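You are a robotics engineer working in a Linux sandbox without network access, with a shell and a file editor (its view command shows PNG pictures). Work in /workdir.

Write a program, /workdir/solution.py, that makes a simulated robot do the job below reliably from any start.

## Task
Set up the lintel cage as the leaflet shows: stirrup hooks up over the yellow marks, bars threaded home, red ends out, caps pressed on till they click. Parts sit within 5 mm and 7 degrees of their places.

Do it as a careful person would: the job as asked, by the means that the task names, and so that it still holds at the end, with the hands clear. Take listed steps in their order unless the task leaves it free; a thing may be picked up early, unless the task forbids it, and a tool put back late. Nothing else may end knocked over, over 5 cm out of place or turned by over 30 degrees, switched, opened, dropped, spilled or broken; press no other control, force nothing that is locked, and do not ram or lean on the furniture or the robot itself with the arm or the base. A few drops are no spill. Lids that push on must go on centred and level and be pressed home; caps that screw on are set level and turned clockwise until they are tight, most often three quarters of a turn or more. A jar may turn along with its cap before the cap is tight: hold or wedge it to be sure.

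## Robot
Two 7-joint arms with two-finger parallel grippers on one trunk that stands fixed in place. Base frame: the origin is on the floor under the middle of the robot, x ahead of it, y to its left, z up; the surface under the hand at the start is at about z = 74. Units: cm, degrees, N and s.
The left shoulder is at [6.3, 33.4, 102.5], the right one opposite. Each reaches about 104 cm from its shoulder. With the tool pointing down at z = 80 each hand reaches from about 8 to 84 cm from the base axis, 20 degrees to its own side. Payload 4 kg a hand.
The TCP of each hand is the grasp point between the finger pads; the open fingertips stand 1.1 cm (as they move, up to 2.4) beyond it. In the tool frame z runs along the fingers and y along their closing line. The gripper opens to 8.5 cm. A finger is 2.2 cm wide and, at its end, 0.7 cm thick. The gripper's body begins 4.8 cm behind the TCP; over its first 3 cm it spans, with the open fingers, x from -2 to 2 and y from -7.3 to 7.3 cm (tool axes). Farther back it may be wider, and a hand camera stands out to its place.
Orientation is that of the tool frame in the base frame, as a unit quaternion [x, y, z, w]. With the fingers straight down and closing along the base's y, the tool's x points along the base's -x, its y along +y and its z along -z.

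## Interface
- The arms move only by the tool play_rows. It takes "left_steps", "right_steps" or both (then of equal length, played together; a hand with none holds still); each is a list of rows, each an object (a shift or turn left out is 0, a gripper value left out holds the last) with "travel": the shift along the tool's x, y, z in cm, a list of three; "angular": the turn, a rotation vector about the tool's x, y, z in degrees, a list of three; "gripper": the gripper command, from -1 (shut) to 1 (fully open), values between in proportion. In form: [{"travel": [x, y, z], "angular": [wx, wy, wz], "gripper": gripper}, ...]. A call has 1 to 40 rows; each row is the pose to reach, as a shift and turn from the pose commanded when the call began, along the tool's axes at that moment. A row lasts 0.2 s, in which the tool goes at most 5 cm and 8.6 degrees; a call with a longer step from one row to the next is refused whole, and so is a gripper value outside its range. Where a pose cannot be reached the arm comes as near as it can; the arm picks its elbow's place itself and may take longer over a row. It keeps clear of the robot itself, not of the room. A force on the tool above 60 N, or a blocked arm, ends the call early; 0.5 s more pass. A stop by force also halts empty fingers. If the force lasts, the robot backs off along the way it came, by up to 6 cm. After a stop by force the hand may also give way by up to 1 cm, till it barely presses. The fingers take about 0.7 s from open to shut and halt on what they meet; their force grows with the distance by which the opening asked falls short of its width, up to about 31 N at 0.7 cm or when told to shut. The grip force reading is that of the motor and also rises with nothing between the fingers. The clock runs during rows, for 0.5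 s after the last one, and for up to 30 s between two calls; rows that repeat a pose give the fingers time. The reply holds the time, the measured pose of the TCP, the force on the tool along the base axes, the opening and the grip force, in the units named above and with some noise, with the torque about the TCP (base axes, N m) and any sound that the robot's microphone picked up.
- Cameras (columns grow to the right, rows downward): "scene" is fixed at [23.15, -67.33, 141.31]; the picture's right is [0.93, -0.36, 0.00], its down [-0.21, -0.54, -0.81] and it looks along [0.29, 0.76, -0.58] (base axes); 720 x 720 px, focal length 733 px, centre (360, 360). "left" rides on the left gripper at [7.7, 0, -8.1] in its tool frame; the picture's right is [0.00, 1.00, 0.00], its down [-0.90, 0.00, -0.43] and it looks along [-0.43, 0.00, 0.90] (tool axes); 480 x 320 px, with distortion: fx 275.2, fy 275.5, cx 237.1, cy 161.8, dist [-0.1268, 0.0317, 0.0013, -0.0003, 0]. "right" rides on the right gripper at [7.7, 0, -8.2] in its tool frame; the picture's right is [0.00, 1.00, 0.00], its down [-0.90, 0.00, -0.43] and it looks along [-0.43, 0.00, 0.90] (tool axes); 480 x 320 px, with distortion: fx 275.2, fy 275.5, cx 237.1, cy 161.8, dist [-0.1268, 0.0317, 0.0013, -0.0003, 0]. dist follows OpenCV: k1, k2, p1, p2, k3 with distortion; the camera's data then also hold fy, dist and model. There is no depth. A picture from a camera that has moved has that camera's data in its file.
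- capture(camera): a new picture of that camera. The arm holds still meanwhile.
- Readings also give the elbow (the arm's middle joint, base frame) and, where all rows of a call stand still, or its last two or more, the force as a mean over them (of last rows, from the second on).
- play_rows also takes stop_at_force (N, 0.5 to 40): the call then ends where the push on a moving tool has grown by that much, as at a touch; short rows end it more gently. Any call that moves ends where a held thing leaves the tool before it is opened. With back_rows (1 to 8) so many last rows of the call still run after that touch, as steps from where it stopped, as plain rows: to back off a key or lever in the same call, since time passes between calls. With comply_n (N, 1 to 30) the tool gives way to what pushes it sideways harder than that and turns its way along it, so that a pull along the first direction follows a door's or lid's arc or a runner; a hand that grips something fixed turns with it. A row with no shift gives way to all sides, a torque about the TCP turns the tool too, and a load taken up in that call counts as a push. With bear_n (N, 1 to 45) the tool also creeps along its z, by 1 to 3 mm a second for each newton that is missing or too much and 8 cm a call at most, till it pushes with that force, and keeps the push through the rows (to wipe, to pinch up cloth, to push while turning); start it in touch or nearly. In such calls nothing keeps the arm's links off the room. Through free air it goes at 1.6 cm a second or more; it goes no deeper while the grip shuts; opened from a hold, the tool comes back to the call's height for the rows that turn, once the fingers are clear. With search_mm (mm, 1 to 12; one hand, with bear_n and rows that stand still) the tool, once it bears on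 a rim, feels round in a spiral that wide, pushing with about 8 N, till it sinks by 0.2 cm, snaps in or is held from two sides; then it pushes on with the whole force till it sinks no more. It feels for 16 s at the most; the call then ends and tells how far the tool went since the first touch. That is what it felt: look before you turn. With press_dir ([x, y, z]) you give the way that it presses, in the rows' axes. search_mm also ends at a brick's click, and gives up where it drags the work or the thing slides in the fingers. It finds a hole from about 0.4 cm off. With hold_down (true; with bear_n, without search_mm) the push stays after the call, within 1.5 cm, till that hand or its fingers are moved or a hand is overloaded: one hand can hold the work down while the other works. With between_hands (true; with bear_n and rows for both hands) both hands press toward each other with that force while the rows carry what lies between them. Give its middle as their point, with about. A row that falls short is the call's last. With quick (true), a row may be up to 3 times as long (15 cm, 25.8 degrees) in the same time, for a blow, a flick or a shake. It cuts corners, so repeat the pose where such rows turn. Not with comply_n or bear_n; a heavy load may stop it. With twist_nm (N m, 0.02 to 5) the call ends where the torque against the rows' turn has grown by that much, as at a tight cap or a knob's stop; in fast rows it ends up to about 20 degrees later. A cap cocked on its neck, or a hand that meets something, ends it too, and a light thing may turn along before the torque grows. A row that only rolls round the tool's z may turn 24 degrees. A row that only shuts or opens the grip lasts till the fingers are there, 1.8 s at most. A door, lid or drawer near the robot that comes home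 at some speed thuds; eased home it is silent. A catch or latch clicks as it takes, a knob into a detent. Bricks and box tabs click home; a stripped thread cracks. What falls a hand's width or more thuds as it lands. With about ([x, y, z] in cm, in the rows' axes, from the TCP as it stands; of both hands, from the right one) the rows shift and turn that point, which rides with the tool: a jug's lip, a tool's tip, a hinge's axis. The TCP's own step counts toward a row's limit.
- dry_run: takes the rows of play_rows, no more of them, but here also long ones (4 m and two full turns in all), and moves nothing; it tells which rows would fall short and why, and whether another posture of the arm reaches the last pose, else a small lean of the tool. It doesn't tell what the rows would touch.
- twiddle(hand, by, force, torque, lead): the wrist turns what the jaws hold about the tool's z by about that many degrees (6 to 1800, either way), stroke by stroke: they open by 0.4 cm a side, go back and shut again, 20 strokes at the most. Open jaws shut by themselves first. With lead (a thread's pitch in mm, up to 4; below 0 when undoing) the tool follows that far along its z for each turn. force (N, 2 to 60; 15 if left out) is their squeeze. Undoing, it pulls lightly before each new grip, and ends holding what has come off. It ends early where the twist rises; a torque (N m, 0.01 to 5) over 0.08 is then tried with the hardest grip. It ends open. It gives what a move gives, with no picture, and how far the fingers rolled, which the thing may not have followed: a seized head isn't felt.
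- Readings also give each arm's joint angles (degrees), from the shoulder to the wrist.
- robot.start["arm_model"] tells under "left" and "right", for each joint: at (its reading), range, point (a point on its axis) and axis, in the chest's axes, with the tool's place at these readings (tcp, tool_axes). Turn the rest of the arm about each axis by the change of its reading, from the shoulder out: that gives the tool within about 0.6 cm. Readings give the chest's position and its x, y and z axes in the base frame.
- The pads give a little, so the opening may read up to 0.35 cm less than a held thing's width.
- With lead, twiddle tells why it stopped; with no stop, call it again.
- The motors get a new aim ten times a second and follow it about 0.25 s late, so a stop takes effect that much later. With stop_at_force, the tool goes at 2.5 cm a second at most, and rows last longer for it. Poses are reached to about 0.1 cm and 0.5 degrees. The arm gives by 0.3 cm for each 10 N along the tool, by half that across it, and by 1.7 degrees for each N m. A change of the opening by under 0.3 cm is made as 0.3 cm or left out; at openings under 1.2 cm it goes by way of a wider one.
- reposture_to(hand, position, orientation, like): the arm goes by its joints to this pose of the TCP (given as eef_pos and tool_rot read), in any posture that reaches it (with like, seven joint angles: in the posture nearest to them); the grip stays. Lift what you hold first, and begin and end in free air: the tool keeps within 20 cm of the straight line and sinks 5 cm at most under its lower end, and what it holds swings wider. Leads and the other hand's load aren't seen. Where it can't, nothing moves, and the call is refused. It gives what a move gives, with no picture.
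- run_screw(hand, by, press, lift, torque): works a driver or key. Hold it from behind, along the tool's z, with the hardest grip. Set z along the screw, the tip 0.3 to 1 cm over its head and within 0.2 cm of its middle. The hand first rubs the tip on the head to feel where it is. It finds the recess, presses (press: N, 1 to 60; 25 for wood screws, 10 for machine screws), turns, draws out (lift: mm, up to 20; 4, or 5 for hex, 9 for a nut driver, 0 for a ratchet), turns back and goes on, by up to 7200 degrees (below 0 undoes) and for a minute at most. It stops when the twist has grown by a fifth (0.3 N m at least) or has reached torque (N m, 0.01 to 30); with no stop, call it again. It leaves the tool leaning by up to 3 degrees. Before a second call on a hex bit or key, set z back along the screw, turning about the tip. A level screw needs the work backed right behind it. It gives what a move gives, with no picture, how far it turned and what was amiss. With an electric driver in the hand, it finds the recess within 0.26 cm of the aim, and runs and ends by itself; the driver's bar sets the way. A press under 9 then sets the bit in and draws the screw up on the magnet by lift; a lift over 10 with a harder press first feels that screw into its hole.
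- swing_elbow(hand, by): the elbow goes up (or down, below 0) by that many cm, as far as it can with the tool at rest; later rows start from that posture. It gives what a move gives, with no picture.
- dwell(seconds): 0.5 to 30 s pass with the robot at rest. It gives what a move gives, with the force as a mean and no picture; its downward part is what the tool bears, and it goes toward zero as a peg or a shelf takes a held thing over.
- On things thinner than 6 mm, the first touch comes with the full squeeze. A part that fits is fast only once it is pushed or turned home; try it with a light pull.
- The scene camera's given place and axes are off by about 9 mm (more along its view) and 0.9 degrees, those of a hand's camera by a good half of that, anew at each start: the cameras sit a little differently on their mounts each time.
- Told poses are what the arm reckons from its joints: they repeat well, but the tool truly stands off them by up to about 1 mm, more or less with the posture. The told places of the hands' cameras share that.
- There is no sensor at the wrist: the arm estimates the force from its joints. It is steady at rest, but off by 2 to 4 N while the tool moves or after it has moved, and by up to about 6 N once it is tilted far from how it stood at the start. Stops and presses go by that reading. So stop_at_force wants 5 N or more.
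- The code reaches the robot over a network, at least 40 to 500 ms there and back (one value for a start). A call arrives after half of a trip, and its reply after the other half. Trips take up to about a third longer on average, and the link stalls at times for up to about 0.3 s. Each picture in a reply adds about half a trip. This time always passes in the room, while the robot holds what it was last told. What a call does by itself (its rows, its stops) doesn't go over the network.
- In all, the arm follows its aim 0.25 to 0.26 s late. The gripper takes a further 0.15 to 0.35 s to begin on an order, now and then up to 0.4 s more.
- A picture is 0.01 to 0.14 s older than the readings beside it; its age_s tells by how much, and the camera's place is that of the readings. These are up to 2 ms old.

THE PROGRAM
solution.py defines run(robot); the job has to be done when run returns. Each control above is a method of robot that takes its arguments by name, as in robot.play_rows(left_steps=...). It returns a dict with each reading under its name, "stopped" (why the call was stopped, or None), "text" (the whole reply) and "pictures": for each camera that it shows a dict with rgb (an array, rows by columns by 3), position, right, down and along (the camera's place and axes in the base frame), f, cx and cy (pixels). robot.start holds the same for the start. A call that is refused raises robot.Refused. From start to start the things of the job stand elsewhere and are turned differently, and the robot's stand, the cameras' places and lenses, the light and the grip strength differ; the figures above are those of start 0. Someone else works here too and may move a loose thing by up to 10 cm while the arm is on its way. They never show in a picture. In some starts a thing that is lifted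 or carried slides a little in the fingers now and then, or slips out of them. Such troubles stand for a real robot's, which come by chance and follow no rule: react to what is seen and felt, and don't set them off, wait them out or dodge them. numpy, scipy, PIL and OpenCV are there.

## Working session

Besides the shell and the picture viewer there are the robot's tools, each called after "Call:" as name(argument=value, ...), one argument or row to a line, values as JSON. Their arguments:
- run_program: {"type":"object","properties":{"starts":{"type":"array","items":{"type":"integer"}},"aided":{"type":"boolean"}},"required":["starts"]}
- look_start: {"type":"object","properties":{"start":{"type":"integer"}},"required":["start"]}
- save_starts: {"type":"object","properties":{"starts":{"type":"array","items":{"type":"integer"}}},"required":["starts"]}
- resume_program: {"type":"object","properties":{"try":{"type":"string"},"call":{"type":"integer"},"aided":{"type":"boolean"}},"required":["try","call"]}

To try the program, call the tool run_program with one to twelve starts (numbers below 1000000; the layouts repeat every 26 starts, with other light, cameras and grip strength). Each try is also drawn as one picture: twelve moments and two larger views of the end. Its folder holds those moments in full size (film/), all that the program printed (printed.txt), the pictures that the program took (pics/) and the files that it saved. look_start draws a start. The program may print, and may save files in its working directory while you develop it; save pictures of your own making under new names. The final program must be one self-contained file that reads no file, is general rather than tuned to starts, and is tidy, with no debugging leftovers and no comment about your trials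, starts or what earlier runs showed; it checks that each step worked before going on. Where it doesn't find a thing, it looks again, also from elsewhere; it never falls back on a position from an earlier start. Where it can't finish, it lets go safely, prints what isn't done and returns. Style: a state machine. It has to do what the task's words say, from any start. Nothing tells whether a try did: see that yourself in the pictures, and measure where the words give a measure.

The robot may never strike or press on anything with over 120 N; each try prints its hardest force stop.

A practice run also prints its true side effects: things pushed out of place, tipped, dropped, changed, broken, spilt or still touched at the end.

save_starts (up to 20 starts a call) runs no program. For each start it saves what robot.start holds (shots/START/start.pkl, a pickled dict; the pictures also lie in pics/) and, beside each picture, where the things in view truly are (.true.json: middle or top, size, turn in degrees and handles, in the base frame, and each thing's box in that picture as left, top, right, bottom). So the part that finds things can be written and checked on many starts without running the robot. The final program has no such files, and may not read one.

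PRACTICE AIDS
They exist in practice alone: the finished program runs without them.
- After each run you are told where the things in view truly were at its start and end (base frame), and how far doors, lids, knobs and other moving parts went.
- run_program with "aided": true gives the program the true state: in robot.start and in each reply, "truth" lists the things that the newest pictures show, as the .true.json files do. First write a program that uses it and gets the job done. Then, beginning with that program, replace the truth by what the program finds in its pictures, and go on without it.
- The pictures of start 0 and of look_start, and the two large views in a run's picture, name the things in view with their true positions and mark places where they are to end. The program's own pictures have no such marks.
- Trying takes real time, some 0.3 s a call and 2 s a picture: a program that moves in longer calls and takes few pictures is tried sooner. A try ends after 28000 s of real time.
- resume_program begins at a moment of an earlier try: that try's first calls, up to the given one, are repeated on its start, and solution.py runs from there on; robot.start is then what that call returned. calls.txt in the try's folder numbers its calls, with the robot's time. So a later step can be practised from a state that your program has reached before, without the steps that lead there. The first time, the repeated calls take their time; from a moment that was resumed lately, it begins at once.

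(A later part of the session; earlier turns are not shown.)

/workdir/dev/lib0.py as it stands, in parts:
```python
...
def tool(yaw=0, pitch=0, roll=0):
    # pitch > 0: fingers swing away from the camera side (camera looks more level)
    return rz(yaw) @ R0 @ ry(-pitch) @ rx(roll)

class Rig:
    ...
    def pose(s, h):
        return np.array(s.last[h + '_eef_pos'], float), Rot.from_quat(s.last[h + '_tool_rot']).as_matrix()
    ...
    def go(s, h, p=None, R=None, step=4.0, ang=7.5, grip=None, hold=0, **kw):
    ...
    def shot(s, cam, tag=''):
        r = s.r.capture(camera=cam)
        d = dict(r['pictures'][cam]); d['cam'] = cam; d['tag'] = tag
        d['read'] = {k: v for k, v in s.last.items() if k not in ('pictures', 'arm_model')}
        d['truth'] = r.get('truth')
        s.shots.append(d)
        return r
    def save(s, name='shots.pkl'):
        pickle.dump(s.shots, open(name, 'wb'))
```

View /workdir/runs/004_start3/film.png

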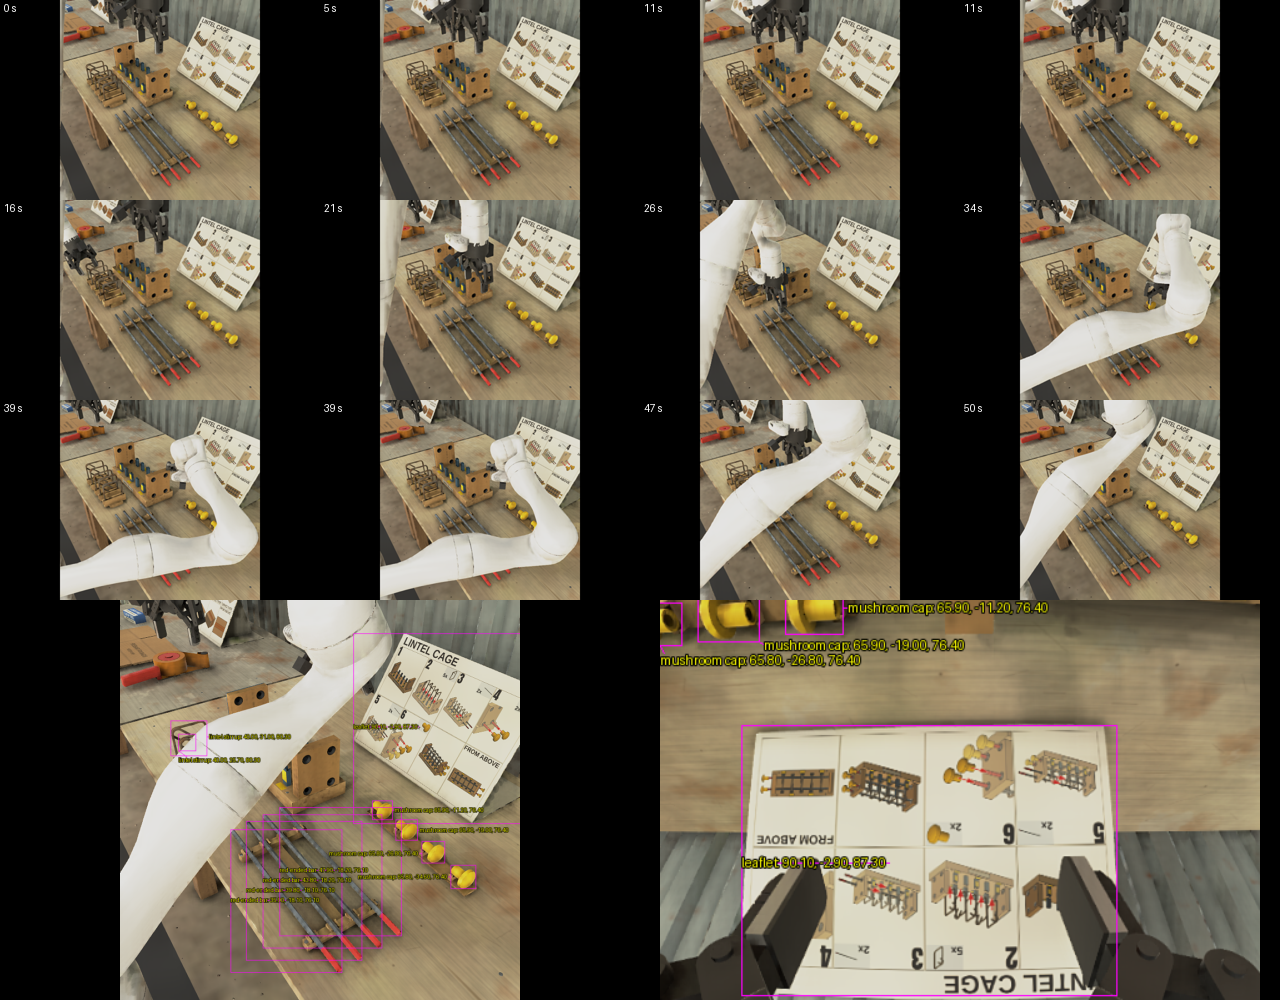

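```bash
cd /workdir; cat > dev/mont.py <<'EOF'
import sys, pickle, cv2, numpy as np
def montage(ims, cols, scale=1.0, labels=None):
    ims=[cv2.resize(i,None,fx=scale,fy=scale,interpolation=cv2.INTER_CUBIC if scale>1 else cv2.INTER_AREA) for i in ims]
    H=max(i.shape[0] for i in ims); W=max(i.shape[1] for i in ims)
    out=np.zeros((H*((len(ims)+cols-1)//cols),W*cols,3),np.uint8)
    for k,i in enumerate(ims):
        i=i.copy()
        if labels: cv2.putText(i,str(labels[k]),(4,16),0,0.5,(0,255,0),1,cv2.LINE_AA)
        out[k//cols*H:k//cols*H+i.shape[0],k%cols*W:k%cols*W+i.shape[1]]=i
    return out
if __name__=='__main__':
    S=pickle.load(open(sys.argv[1]+'/shots.pkl','rb'))
    idx=eval(sys.argv[2]); cols=int(sys.argv[3]); sc=float(sys.argv[4])
    cv2.imwrite(sys.argv[5],montage([np.ascontiguousarray(S[i]['rgb'][...,::-1]) for i in idx],cols,sc,[f"{i} {S[i].get('tag','')}" for i in idx]))
EOF
python3 dev/mont.py runs/004_start3 "[0,1,2,3]" 2 2 v/a1.png;python3 dev/mont.py runs/004_start3 "[8,9,11,16]" 2 2 v/a2.png
```

```text
(no output)
```

View /workdir/v/a1.png

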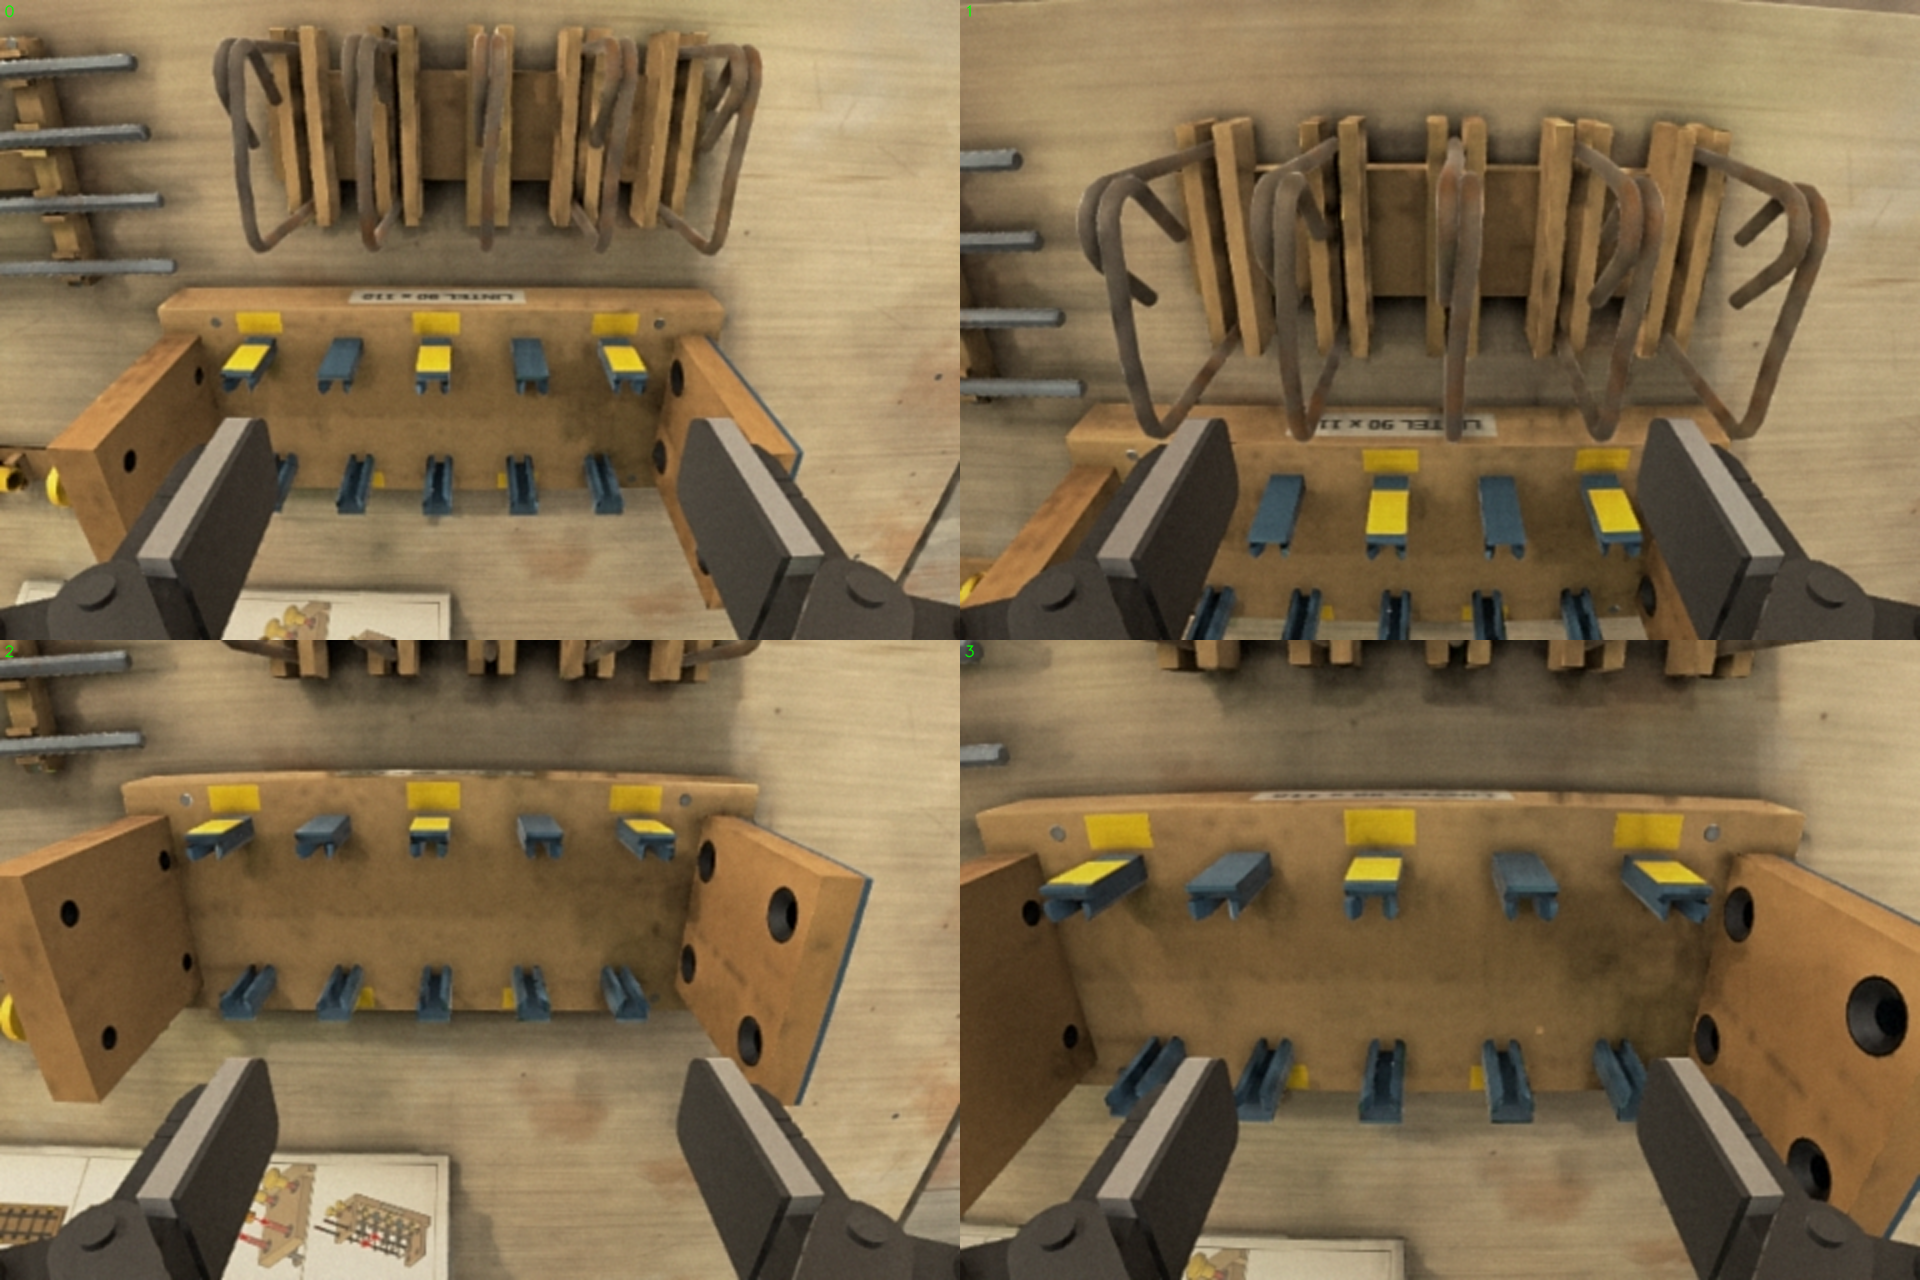

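View /workdir/v/a2.png

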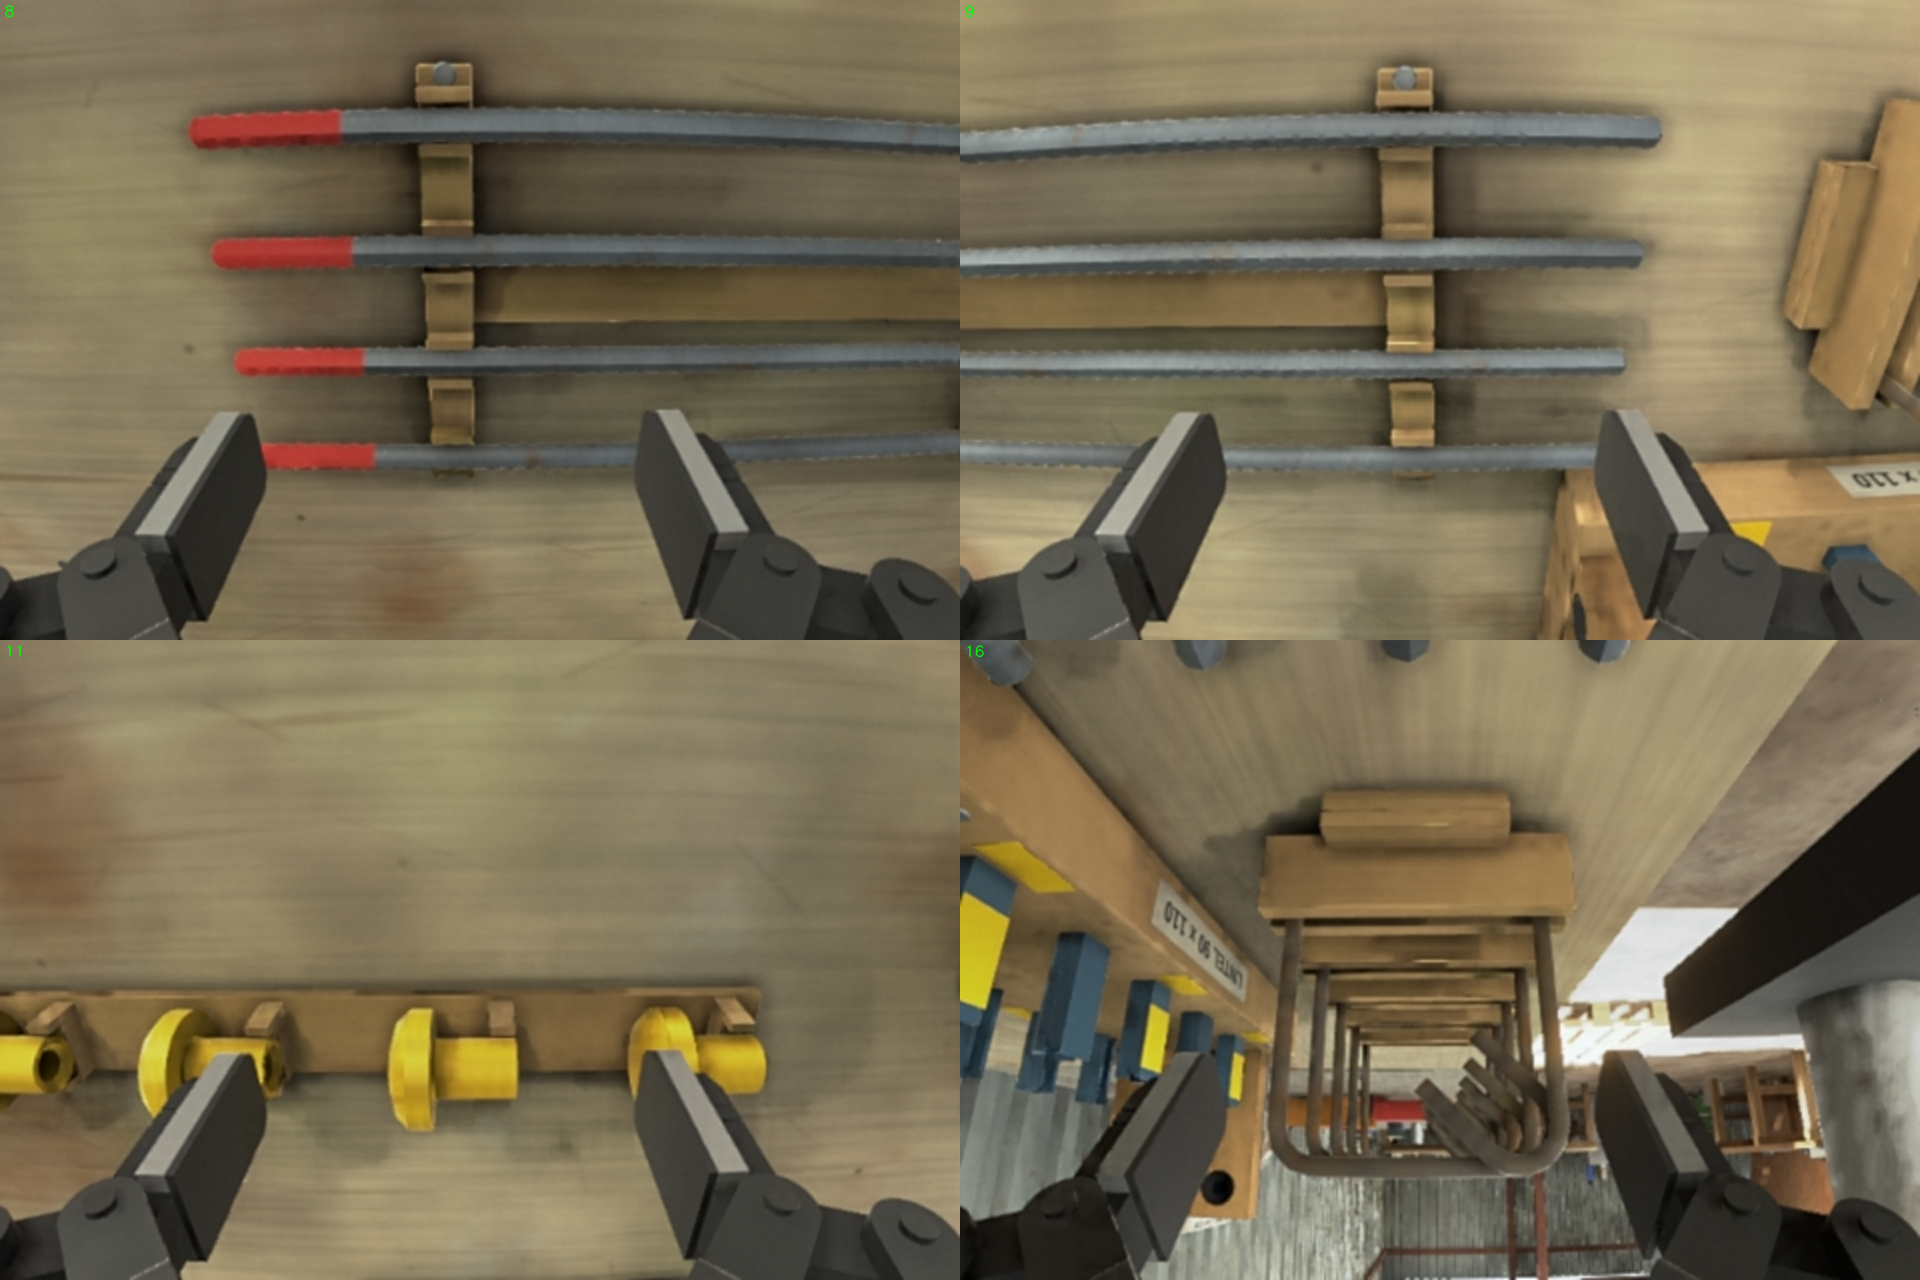

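```bash
cd /workdir; cat > dev/kin0.py <<'EOF'
class Kin:
    def __init__(s, start, h):
        m = start['arm_model'][h]
        C = np.array(start['chest axes'], float).T; c = np.array(start['chest position'], float)
        s.q0 = np.array(m['at'], float); s.lim = np.array(m['range'], float)
        s.pt = np.array(m['point']) @ C.T + c
        s.ax = np.array(m['axis']) @ C.T; s.ax /= np.linalg.norm(s.ax, axis=1)[:, None]
        s.tcp = C @ m['tcp'] + c; s.R = C @ np.array(m['tool_axes']).T
        s.K = [np.array([[0, -a[2], a[1]], [a[2], 0, -a[0]], [-a[1], a[0], 0]]) for a in s.ax]
        s.K2 = [k @ k for k in s.K]
    def fk(s, q):
        R = np.eye(3); t = np.zeros(3); P = np.empty((7, 3)); A = np.empty((7, 3))
        for i, a in enumerate(np.radians(q - s.q0)):
            P[i] = R @ s.pt[i] + t; A[i] = R @ s.ax[i]
            R = R @ (np.eye(3) + np.sin(a) * s.K[i] + (1 - np.cos(a)) * s.K2[i])
            t = P[i] - R @ s.pt[i]
        return R @ s.tcp + t, R @ s.R, P, A
    def ik(s, p, R, q3):
        d = np.array(p) - 31 * R[:, 2] - s.pt[1]
        q = np.array([np.degrees(np.arctan2(d[1], d[0])) * s.ax[0, 2] + 0.5 * q3, 35, q3, 80, 0, 65, 0.])
        _, Q, _, A = s.fk(q)
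        q[6] = Rot.from_matrix(R @ Q.T).as_rotvec(degrees=True) @ A[6]
        free = [0, 1, 3, 4, 5, 6]
        for it in range(40):
            x, Q, P, A = s.fk(q)
            e = np.r_[p - x, 30 * Rot.from_matrix(R @ Q.T).as_rotvec()]
            if np.abs(e).max() < 0.02: return (q + 180) % 360 - 180
            J = np.c_[np.cross(A, x - P), 30 * A].T[:, free]
            dq = np.degrees(J.T @ np.linalg.solve(J @ J.T + np.eye(6), e))
            q[free] += dq * min(1, 25 / np.abs(dq).max())
        return None
    def best(s, p, R, sign=0):
        out = []
        for q3 in range(-75, 76, 15):
            q = s.ik(np.array(p, float), R, q3)
            if q is None or q[6] * sign < -90: continue
            mar = np.minimum(q - s.lim[:, 0], s.lim[:, 1] - q)
            if mar.min() < 2: continue
            out.append(((q3 / 60) ** 2 + (np.maximum(0, 35 - mar) ** 2).sum() / 150, q))
        return min(out, key=lambda c: c[0])[1] if out else None

def post(g, h, p, R, sign=0):
    k = Kin(g.r.start, h); q = k.best(p, R, sign)
    g.last = g.r.reposture_to(hand=h, position=list(map(float, p)), orientation=Rot.from_matrix(R).as_quat().tolist(), like=q.tolist())
    g.cmd[h] = (np.array(p, float), R); x, Q = g.pose(h)
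    print(f"t={g.last['time']:.1f}", h, 'post', p, 'err', np.round(x - p, 2), np.round(Rot.from_matrix(Q @ R.T).as_rotvec(degrees=True), 2), 'like', np.round(q), 'got', g.last[h + '_joint angles'], g.last['stopped'])
EOF
cat > dev/t1.py <<'EOF'
exec(open('dev/lib0.py').read()); exec(open('dev/kin0.py').read())
np.set_printoptions(suppress=True, precision=2, linewidth=160)
for i in [0,1,2,3,18]:
    d=pickle.load(open(f'shots/{i}/start.pkl','rb'))
    for h in ['left','right']:
        P=d['pictures'][h]; R=Rot.from_quat(d[h+'_tool_rot']).as_matrix()
        print(i,h,R.T@(P['position']-d[h+'_eef_pos']),np.round(R.T@P['along'],3).tolist(),P['f'],P['fy'],P['cx'],P['cy'],P['dist'].tolist(), d[h+'_joint angles'])
d=pickle.load(open('shots/3/start.pkl','rb'))
L=Kin(d,'left'); Rr=Kin(d,'right')
print(L.fk(np.array([-11.8, 40.4, -46.8, 86.1, 30.9, 67.1, 139.7]))[0], Rr.fk(np.array([1.5, 52.7, -25.1, 71.7, 23.0, 60.5, 150.8]))[0])
t=time.time()
for p,R in [([54,20,95],tool(0)),([54,20,95],tool(180)),([54,40,95],tool(0)),([68,9,95],tool(0)),([68,9,95],tool(180)),([37,42,86],tool(0)),([54,20,95],tool(-90,20)),([54,20,95],tool(90,20)),([54,0,95],tool(45,20))]:
    print('L',p,L.best(p,R,1),L.best(p,R,-1))
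for p,R in [([44,-22,77],tool(90,30)),([55,-2,80],tool(90,30)),([76,-2.3,77],tool(87,30)),([77,-13,77],tool(80,30)),([76.6,-25.7,77],tool(87,30)),([75,-36,77],tool(80,30)),([75,-36,87],tool(80,30))]:
    print('R',p,Rr.best(p,R))
print(time.time()-t)
EOF
python3 dev/t1.py
```

```text
0 left [ 7.67  0.03 -8.08] [-0.43, -0.002, 0.903] 275.2 275.5 237.1 161.8 [-0.1268, 0.0317, 0.0013, -0.0003, 0.0] [37.3, 21.0, 60.2, 79.2, -18.1, 90.0, -158.9]
0 right [ 7.53  0.06 -8.16] [-0.429, -0.001, 0.903] 275.2 275.5 237.1 161.8 [-0.1268, 0.0317, 0.0013, -0.0003, 0.0] [17.8, 22.5, -22.8, 70.7, 8.6, 88.4, 140.8]
1 left [ 7.66  0.05 -8.08] [-0.429, 0.001, 0.903] 275.2 275.5 237.1 161.8 [-0.1268, 0.0317, 0.0013, -0.0003, 0.0] [123.2, -26.0, 78.9, 93.3, 25.6, 91.8, 135.4]
1 right [ 7.55  0.06 -8.16] [-0.43, 0.002, 0.903] 275.2 275.5 237.1 161.8 [-0.1268, 0.0317, 0.0013, -0.0003, 0.0] [0.6, 15.5, -31.4, 84.5, 8.1, 82.3, 147.8]
2 left [ 7.64  0.05 -8.1 ] [-0.429, -0.002, 0.903] 275.2 275.5 237.1 161.8 [-0.1268, 0.0317, 0.0013, -0.0003, 0.0] [132.1, -29.5, 80.3, 89.2, 29.3, 95.3, 129.8]
2 right [ 7.53  0.04 -8.14] [-0.43, 0.0, 0.903] 275.2 275.5 237.1 161.8 [-0.1268, 0.0317, 0.0013, -0.0003, 0.0] [16.8, 20.9, -22.0, 69.1, 7.7, 91.4, 142.7]
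3 left [ 7.67  0.01 -8.08] [-0.431, -0.001, 0.902] 275.2 275.5 237.1 161.8 [-0.1268, 0.0317, 0.0013, -0.0003, 0.0] [-18.4, 28.2, -53.4, 79.1, 22.4, 83.7, 145.9]
3 right [ 7.52  0.02 -8.16] [-0.43, 0.001, 0.903] 275.2 275.5 237.1 161.8 [-0.1268, 0.0317, 0.0013, -0.0003, 0.0] [-3.8, 15.2, -37.4, 76.8, 9.2, 91.0, 147.5]
18 left [ 7.68  0.   -8.11] [-0.431, 0.0, 0.902] 275.2 275.5 237.1 161.8 [-0.1268, 0.0317, 0.0013, -0.0003, 0.0] [9.8, 10.3, -14.2, 78.0, 2.5, 92.0, 156.3]
18 right [ 7.54  0.07 -8.15] [-0.432, 0.0, 0.902] 275.2 275.5 237.1 161.8 [-0.1268, 0.0317, 0.0013, -0.0003, 0.0] [-45.3, 6.2, 0.3, 99.2, 0.0, 74.6, -134.4]
[53.92 19.98 91.88] [ 63.   -18.95  81.93]
L [54, 20, 95] [-10.88  37.51 -45.    83.11  27.16  70.6  142.76] [  53.91   46.85   75.     85.92  -45.37   81.94 -157.29]
L [54, 20, 95] [ 14.99  30.06   0.    84.24  -0.    65.7  -15.01] [ 14.99  30.06   0.    84.24  -0.    65.7  -15.01]
L [54, 40, 95] [-45.69  49.87 -75.    85.37  48.29  81.62 149.01] [  26.57   38.08   60.     88.32  -33.86   73.43 -142.02]
L [68, 9, 95] [ 13.88  58.88 -30.    32.51  25.36  92.15 150.5 ] None
L [68, 9, 95] [ 21.03  56.38   0.    33.3   -0.    90.32 -21.05] [ 21.03  56.38   0.    33.3   -0.    90.32 -21.05]
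L [37, 42, 86] [-65.77  42.68 -75.   123.18  51.56  56.68 141.1 ] [   7.22   20.17   30.    125.55  -16.28   37.93 -145.82]
L [54, 20, 95] [  2.71  29.16   0.    89.64 -22.73  62.16 -81.83] [  2.71  29.16   0.    89.64 -22.73  62.16 -81.83]
L [54, 20, 95] [26.02 35.84  0.   77.57 18.43 76.38 58.04] [26.02 35.84  0.   77.57 18.43 76.38 58.04]
L [54, 0, 95] [44.84 40.89  0.   68.02 21.05 72.23 83.45] [44.84 40.89  0.   68.02 21.05 72.23 83.45]
R [44, -22, 77] [ -6.9   42.25   0.   119.29 -56.22  36.63 -31.82]
R [55, -2, 80] [ 17.45  47.68   0.    92.13 -47.02  40.7  -70.78]
R [76, -2.3, 77] [ 12.34  75.67   0.    31.16 -31.38  67.85 -94.58]
R [77, -13, 77] [  3.89  70.65   0.    43.03 -33.09  62.78 -89.3 ]
R [76.6, -25.7, 77] [ -6.75  74.28   0.    34.43 -30.98  75.73 -77.21]
R [75, -36, 77] [-15.47  71.21   0.    41.7  -31.37  72.97 -73.53]
R [75, -36, 87] [-15.47  64.77   0.    37.38 -30.15  82.22 -79.15]
0.22455525398254395
```

```bash
cd /workdir; cat > dev/e2.py <<'EOF'
def run(robot):
    g = Rig(robot)
    post(g, 'right', [45, -30, 100], tool(90, 30))
    L = 'left'
    for p, R in [([46, 20, 100], tool(0)), ([56, 18, 95], tool(0))]:
        post(g, L, p, R, 1); g.shot(L)
    for p, R in [([54, 10, 96], tool(45, 15)), ([55, 22, 96], tool(90, 15)), ([55, 18, 97], tool(135, 0)), ([53, 18, 96], tool(180, 0)), ([38, 20, 94], tool(180, 0)), ([55, 18, 97], tool(-135, 0)), ([55, 14, 96], tool(-90, 15)), ([42, 30, 93], tool(-60, 15))]:
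        post(g, L, p, R); g.shot(L)
    post(g, L, [38.9, 10.7, 92], tool(180, 0))
    post(g, L, [40.7, 10.7, 92], tool(180, 0))
    g.go(L, grip=-0.3, hold=3); g.shot(L, 'pre')
    g.go(L, [40.7, 10.85, 86.6], step=1); g.shot(L, 'down')
    g.go(L, grip=-1, hold=3); g.shot(L, 'grip')
    g.go(L, [40.7, 10.85, 100], step=2); g.shot(L, 'held')
    post(g, 'right', [54, -8, 88], tool(90, 35)); g.shot('right')
    g.go('right', [54, -4, 84], tool(90, 45)); g.shot('right')
    g.go('right', [54, -6, 92], tool(90, 45))
    post(g, 'right', [40, 3, 95], tool(90, 60)); g.shot('right', 'face')
    post(g, 'right', [35, 2, 95], tool(55, 50)); g.shot('right', 'side')
    post(g, 'right', [47, 2, 95], tool(125, 50)); g.shot('right', 'side')
    post(g, 'right', [43.8, -22, 88], tool(90, 30))
    g.go('right', grip=-0.25, hold=3); g.shot('right', 'bar')
    g.go('right', [43.8, -19, 77.3], step=1); g.shot('right', 'bar')
    g.go('right', grip=-1, hold=3); g.shot('right', 'bar')
    r = robot.dwell(seconds=1); print(r['text'])
    g.go('right', [43.8, -19, 84], step=1); g.shot('right', 'bar');  g.shot('scene', 'bar')
    r = robot.dwell(seconds=1); print(r['right_wrist_force'], r['right_torque'], r['truth'])
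    g.save()
EOF
cat dev/lib0.py dev/kin0.py dev/e2.py > solution.py
```

```text
(no output)
```

Call:
run_program(
  starts=[3],
  aided=true,
)

```text
start 3: the program ran to its end; ended at 99 s after 54 calls; force stops 0; side effects: lintel bar2 is still touched; lintel link4 is still touched; picture: runs/005_start3/film.png
truly, at the start (base frame, cm): lintel stirrup middle [40.0, 30.7, 80.3], turned -90.0 degrees; lintel stirrup middle [40.0, 25.7, 80.3], turned -90.0 degrees; lintel stirrup middle [40.0, 20.7, 80.3], turned -90.0 degrees; lintel stirrup middle [40.0, 15.7, 80.3], turned -90.0 degrees; lintel stirrup middle [39.9, 10.7, 80.3], turned -90.0 degrees; red-ended bar middle [35.9, -18.1, 76.1], turned 180.0 degrees; red-ended bar middle [39.8, -18.1, 76.1], turned 0.0 degrees; red-ended bar middle [43.8, -18.2, 76.1], turned 0.0 degrees; red-ended bar middle [47.9, -18.2, 76.1], turned 180.0 degrees; mushroom cap middle [65.9, -11.2, 76.4], turned 176.0 degrees; mushroom cap middle [65.9, -19.0, 76.4], turned 176.0 degrees; mushroom cap middle [65.8, -26.8, 76.4], turned 176.0 degrees; mushroom cap middle [65.8, -34.6, 76.4], turned 176.0 degrees
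truly, at the end (base frame, cm): lintel stirrup middle [40.0, 30.7, 80.3], turned -90.0 degrees; lintel stirrup middle [40.0, 25.7, 80.3], turned -90.0 degrees; lintel stirrup middle [40.0, 20.7, 80.3], turned -90.0 degrees; lintel stirrup middle [40.0, 15.7, 80.3], turned -90.0 degrees; lintel stirrup middle [40.0, 10.9, 93.6], turned -87.0 degrees; red-ended bar middle [35.9, -18.1, 76.1], turned 180.0 degrees; red-ended bar middle [39.8, -18.1, 76.1], turned 0.0 degrees; red-ended bar middle [43.8, -18.1, 82.8], turned 0.0 degrees; red-ended bar middle [47.9, -18.2, 76.1], turned 180.0 degrees; mushroom cap middle [65.9, -11.2, 76.4], turned 176.0 degrees; mushroom cap middle [65.9, -19.0, 76.4], turned 176.0 degrees; mushroom cap middle [65.8, -26.8, 76.4], turned 176.0 degrees; mushroom cap middle [65.8, -34.6, 76.4], turned 176.0 degrees
.6, 95.5, 0.4, 67.8, -33.0]
left_elbow: [16.5, 27.1, 142.8]
right_eef_pos: [43.8, -19.02, 77.31]
right_tool_rot: [-0.682, 0.683, 0.184, 0.183]
right_wrist_force: [-0.8, -0.4, -0.2]
right_mean force: [-0.81, -0.4, -0.1]
right_torque: [0.12, -0.38, -0.05]
right_width: 0.96
right_gripper_force: 31.2
right_joint angles: [-7.3, 42.1, -6.7, 119.8, -54.9, 31.9, -37.0]
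right_elbow: [33.8, -37.09, 133.78]
chest position: [-0.0, 0.01, 102.47]
chest axes: [[1.0, 0.0, 0.0], [0.0, 1.0, 0.0], [0.0, 0.0, 1.0]]
t=95.9 right to [ 43.8 -19.   84. ] err [-0.04 -0.01 -0.04] [-0.    0.16  0.04] F [0.5, 0.0, -4.7] T [0.14, -0.16, 0.0] w 0.96 31.6 q [-3.8, 32.2, -1.8, 118.4, -47.2, 41.4, -48.3] None
[0.6, 0.2, -4.6] [0.08, -0.19, 0.1] [{'name': 'lintel stirrup', 'centre': [40.0, 30.7, 80.3], 'size': [1.3, 9.1, 11.1], 'yaw': -90.0, 'tilt': 1, 'foot_top_z': [74.7, 85.9]}, {'name': 'lintel stirrup', 'centre': [40.0, 25.7, 80.3], 'size': [1.3, 9.1, 11.1], 'yaw': -90.0, 'tilt': 1, 'foot_top_z': [74.7, 85.9]}, {'name': 'lintel stirrup', 'centre': [40.0, 20.7, 80.3], 'size': [1.3, 9.1, 11.1], 'yaw': -90.0, 'tilt': 1, 'foot_top_z': [74.7, 85.9]}, {'name': 'lintel stirrup', 'centre': [40.0, 15.7, 80.3], 'size': [1.3, 9.1, 11.1], 'yaw': -90.0, 'tilt': 1, 'foot_top_z': [74.7, 85.9]}, {'name': 'lintel stirrup', 'centre': [40.0, 10.9, 93.6], 'size': [1.3, 9.1, 11.1], 'yaw': -87.0, 'tilt': 1, 'foot_top_z': [87.9, 99.3]}, {'name': 'red-ended bar', 'centre': [35.9, -18.1, 76.1], 'size': [1.0, 1.0, 39.0], 'yaw': 180.0, 'tilt': 90, 'foot_top_z': [75.5, 76.7]}, {'name': 'red-ended bar', 'centre': [39.8, -18.1, 76.1], 'size': [1.0, 1.0, 39.0], 'yaw': 0.0, 'tilt': 90, 'foot_top_z': [75.5, 76.7]}, {'name': 'red-ended bar', 'centre': [43.8, -18.1, 82.8], 'size': [1.0, 1.0, 39.0], 'yaw': 0.0, 'tilt': 90, 'foot_top_z': [82.2, 83.4]}, {'name': 'red-ended bar', 'centre': [47.9, -18.2, 76.1], 'size': [1.0, 1.0, 39.0], 'yaw': 180.0, 'tilt': 90, 'foot_top_z': [75.5, 76.7]}, {'name': 'mushroom cap', 'centre': [65.9, -11.2, 76.4], 'size': [3.8, 3.8, 3.9], 'yaw': 176.0, 'tilt': 90, 'foot_top_z': [74.5, 78.3]}, {'name': 'mushroom cap', 'centre': [65.9, -19.0, 76.4], 'size': [3.8, 3.8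, 3.9], 'yaw': 176.0, 'tilt': 90, 'foot_top_z': [74.5, 78.3]}, {'name': 'mushroom cap', 'centre': [65.8, -26.8, 76.4], 'size': [3.8, 3.8, 3.9], 'yaw': 176.0, 'tilt': 90, 'foot_top_z': [74.5, 78.3]}, {'name': 'mushroom cap', 'centre': [65.8, -34.6, 76.4], 'size': [3.8, 3.8, 3.9], 'yaw': 176.0, 'tilt': 90, 'foot_top_z': [74.5, 78.3]}]
```

```bash
cd /workdir; grep '^t=' runs/005_start3/printed.txt | sed 's/  */ /g' | cut -c1-210 | sed -n '1,16p'; python3 dev/mont.py runs/005_start3 "[2,3,5,10,11,13,14,15,16,17,21,22]" 4 1 v/a1.png
```

```text
t=11.3 right post [45, -30, 100] err [ 0.02 -0.02 0.01] [ 0.08 -0.04 -0.18] like [-18. 19. 0. 101. -30. 73. -60.] got [-17.1, 18.8, 1.2, 100.8, -30.3, 73.1, -59.6] None
t=12.9 left post [46, 20, 100] err [0. 0.01 0.02] [0.11 0.11 0.11] like [-13. 24. -45. 93. 18. 71. 145.] got [-13.5, 24.0, -45.3, 92.6, 17.9, 71.0, 144.7] None
t=15.1 left post [56, 18, 95] err [-0.04 -0.05 -0.06] [-0.11 0.11 -0.34] like [ -8. 41. -45. 78. 29. 73. 141.] got [-7.5, 40.7, -44.9, 77.5, 28.5, 73.3, 142.0] None
t=18.8 left post [54, 10, 96] err [-0.03 -0.03 0.03] [-0.09 -0.33 -0.08] like [34. 32. 0. 81. 16. 65. 94.] got [34.3, 31.6, 0.5, 81.5, 16.1, 64.5, 94.5] None
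t=21.8 left post [55, 22, 96] err [0.05 0. 0.01] [-0.13 -0.06 -0.17] like [21. 34. 0. 78. 15. 74. 64.] got [20.8, 33.7, -0.3, 77.9, 14.6, 74.3, 64.3] None
t=25.0 left post [55, 18, 97] err [ 0. -0.02 0.03] [-0.04 -0.11 -0.13] like [17. 31. 0. 79. -0. 70. 28.] got [17.2, 30.9, 0.6, 78.8, -0.4, 70.2, 28.6] None
t=28.7 left post [53, 18, 96] err [ 0.02 -0.01 0. ] [-0.11 0. 0.11] like [ 18. 29. 0. 84. -0. 67. -18.] got [17.7, 29.0, 0.4, 84.0, -0.3, 66.9, -17.3] None
t=31.4 left post [38, 20, 94] err [-0.04 0.02 0.01] [-0.11 -0.11 0.11] like [ 22. 13. 0. 114. -0. 54. -22.] got [20.7, 12.5, -1.2, 113.7, 0.2, 53.6, -22.1] None
t=34.8 left post [55, 18, 97] err [-0.03 -0.05 -0.04] [ 0.26 -0.02 -0.23] like [ 17. 31. 0. 79. -0. 70. -62.] got [17.2, 31.1, 0.1, 78.7, 0.2, 70.4, -61.9] None
t=37.9 left post [55, 14, 96] err [-0.04 0.02 0.02] [-0.11 0.16 -0.02] like [ 12. 31. 0. 83. -16. 64. -96.] got [12.9, 30.7, 0.8, 83.3, -16.9, 63.9, -95.0] None
t=40.9 left post [42, 30, 93] err [-0.03 0.03 -0.01] [ 0.03 -0.01 -0. ] like [ -7. 12. 0. 120. -20. 45. -99.] got [-4.9, 11.7, 2.8, 119.6, -20.6, 44.8, -98.2] None
t=45.6 left post [38.9, 10.7, 92] err [-0.03 0.01 0.02] [-0.23 0.11 0.11] like [ 34. 20. 0. 107. -0. 53. -34.] got [33.1, 20.4, -0.8, 106.7, 0.0, 52.9, -34.0] None
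t=46.7 left post [40.7, 10.7, 92] err [0.03 0.03 0.01] [-0.23 0.23 0.23] like [ 33. 22. 0. 104. -0. 54. -33.] got [31.9, 22.1, -0.5, 103.9, -0.1, 54.0, -32.5] None
t=49.0 left to [40.7 10.7 92. ] err [0. 0.03 0.02] [ 0.11 -0.11 0.23] F [0.5, -0.6, -0.2] T [0.18, 0.16, 0.09] w 2.92 0.0 q [32.3, 22.1, -0.3, 104.0, 0.4, 53.9, -33.1] None
t=51.5 left to [40.7 10.85 86.6 ] err [ 0. 0.02 -0.03] [ 0.23 -0. 0.23] F [1.2, 0.2, -0.7] T [-0.06, 0.2, -0.03] w 2.92 0.0 q [32.2, 27.1, -0.3, 108.4, 0.4, 44.5, -33.1] None
t=54.1 left to [40.7 10.85 86.6 ] err [0.01 0. 0.02] [ 0.11 -0.11 -0.34] F [1.6, 0.6, -0.5] T [-0.03, 0.21, -0.35] w 0.64 30.5 q [32.1, 27.0, -0.5, 108.4, 0.6, 44.5, -32.6] None
```

View /workdir/v/a1.png

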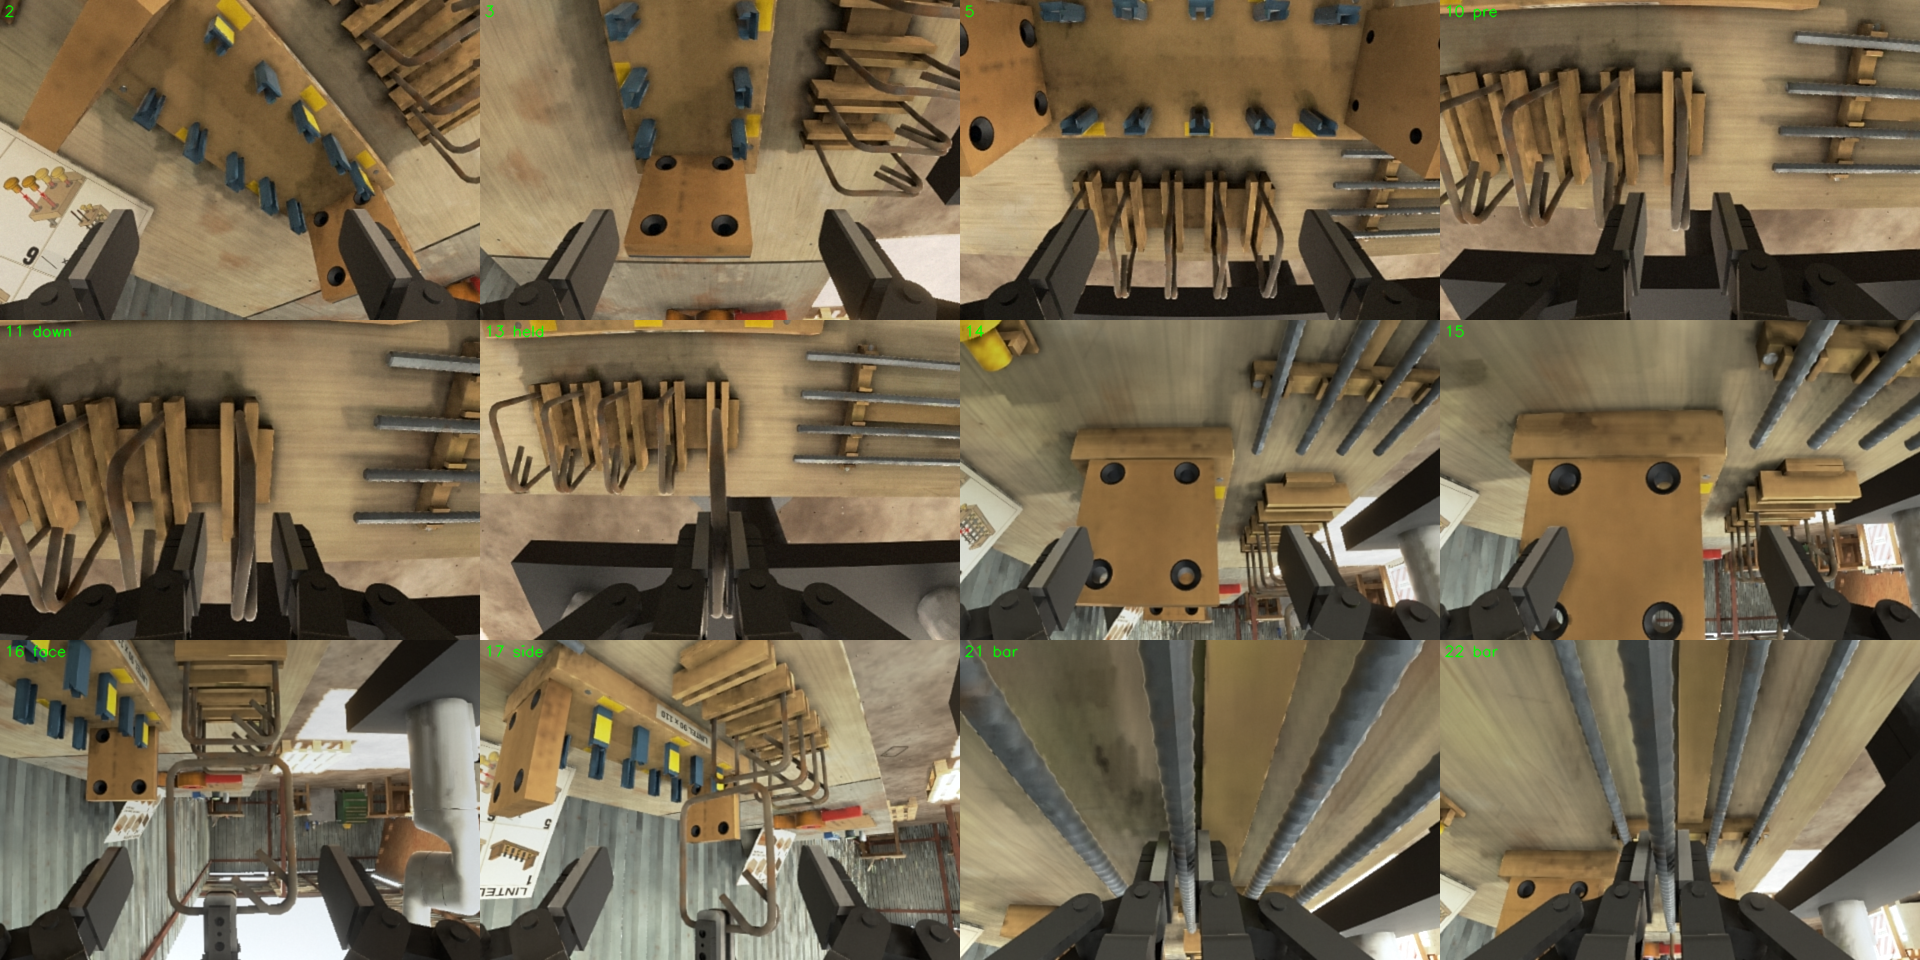

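```bash
cd /workdir; cat > dev/vis0.py <<'EOF'
import pickle, cv2, numpy as np
from scipy.spatial.transform import Rotation as Rot
from scipy.optimize import least_squares
np.set_printoptions(suppress=True, precision=3, linewidth=170)
def cam(s, corr):
    R = np.array([s['right'], s['down'], s['along']]).T
    return np.array(s['position']) + R @ corr[:3], R @ Rot.from_rotvec(corr[3:6], degrees=True).as_matrix()
def K(s): return np.array([[s['f'], 0, s['cx']], [0, s.get('fy', s['f']), s['cy']], [0, 0, 1.]])
def proj(s, corr, P):
    c, R = cam(s, corr); X = (np.asarray(P, float) - c) @ R
    x = X[..., 0] / X[..., 2]; y = X[..., 1] / X[..., 2]
    k1, k2, p1, p2, k3 = s.get('dist', [0] * 5); r2 = x * x + y * y; g = 1 + k1 * r2 + k2 * r2 * r2
    return np.stack([s['f'] * (x * g + 2 * p1 * x * y + p2 * (r2 + 2 * x * x)) + s['cx'], s.get('fy', s['f']) * (y * g + p1 * (r2 + 2 * y * y) + 2 * p2 * x * y) + s['cy']], -1)
def ray(s, corr, uv):
    c, R = cam(s, corr); n = cv2.undistortPoints(np.array([[uv]], float), K(s), np.array(s.get('dist', [0] * 5), float))[0, 0]
    d = R @ [n[0], n[1], 1]; return c, d / np.linalg.norm(d)
def tri(obs):
    A = 0; b = 0
    for s, corr, uv in obs:
        c, d = ray(s, corr, uv); M = np.eye(3) - np.outer(d, d); A = A + M; b = b + M @ c
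    return np.linalg.solve(A, b)
S4 = pickle.load(open('runs/004_start3/shots.pkl', 'rb')); S5 = pickle.load(open('runs/005_start3/shots.pkl', 'rb'))
EOF
cat > dev/t2.py <<'EOF'
exec(open('dev/vis0.py').read())
z=np.zeros(6); h=lambda u,v:(u/2-.25,v/2-.25)
obs={'m0':[(S4[0],h(259,323)),(S4[2],h(233,157)),(S4[3],h(160,190))],'m2':[(S4[0],h(436,323)),(S4[2],h(433,155)),(S4[3],h(419,188)),(S5[2],(314,98))],'m4':[(S4[0],h(616,323)),(S4[2],h(636,157)),(S4[3],h(688,191))],
'fLN':[(S4[2],h(707,220)),(S4[3],h(779,273)),(S5[3],(242,163)),(S5[5],(81,103))],'fUN':[(S4[2],h(783,274)),(S4[3],h(916,375)),(S5[3],(246,226)),(S5[5],(21,133))],
'fLF':[(S4[2],h(688,324)),(S4[3],h(748,400)),(S5[3],(186,163)),(S5[5],(68,32)),(S5[2],(321,218))],'fUF':[(S4[2],h(750,401)),(S5[3],(173,226)),(S5[2],(336,276))]}
def res(x):
    return np.concatenate([proj(s,x[:6],x[6+3*i:9+3*i])-uv for i,k in enumerate(obs) for s,uv in obs[k]]+[x[:6]*.5])
x0=np.concatenate([z]+[tri([(s,z,uv) for s,uv in o]) for o in obs.values()])
r=least_squares(res,x0); print(r.x[:6],np.abs(r.fun).mean())
for i,k in enumerate(obs): print(k,r.x[6+3*i:9+3*i])
c=r.x[:6]
for k,o in {'base NL':[(S4[2],h(123,145)),(S4[3],h(17,175))],'base NR':[(S4[2],h(757,144)),(S4[3],h(844,176))],'nearplate top in N':[(S4[0],h(93,449)),(S4[2],h(20,236))],'nearplate top out N':[(S4[0],h(48,447)),(S4[0],h(48,447)),(S5[14],(260,284))],
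 'near in hole LN':[(S4[0],h(199,376)),(S4[2],h(165,220)),(S4[3],h(71,272)),(S5[5],(395,105))],'near in hole UN':[(S4[0],h(130,461)),(S4[2],h(70,272)),(S5[5],(456,135))],
 'far top in N':[(S4[0],h(793,455)),(S4[2],h(822,237)),(S5[3],(272,252))],'post mark2':[(S4[0],h(434,358)),(S4[2],h(430,184)),(S4[3],h(414,230)),(S5[2],(311,120))]}.items():
    print(k,tri([(s,c if s['cam']=='left' else z,uv) for s,uv in o]))
for o in [[(S5[14],(152,153)),(S5[15],(124,159))],[(S5[14],(226,153)),(S5[15],(223,158))]]: print(tri([(s,z,uv) for s,uv in o]))
EOF
python3 dev/t2.py
```

```text
[-0.335  0.299  0.387 -0.206  0.576  0.256] 0.2689933081202145
m0 [51.159  6.733 77.486]
m2 [51.239 17.724 77.68 ]
m4 [51.338 28.807 77.496]
fLN [54.469 32.851 78.798]
fUN [54.462 32.8   87.231]
fLF [60.758 32.754 78.878]
fUF [60.77  32.732 87.262]
base NL [50.193  0.547 77.728]
base NR [50.41  35.506 77.771]
nearplate top in N [52.078  2.495 88.897]
nearplate top out N [52.389 -0.168 88.585]
near in hole LN [54.214  2.721 78.879]
near in hole UN [54.215  2.683 87.14 ]
far top in N [52.209 33.543 89.298]
post mark2 [52.253 17.731 80.355]
[60.951  0.364 78.699]
[54.835  0.196 78.744]
```

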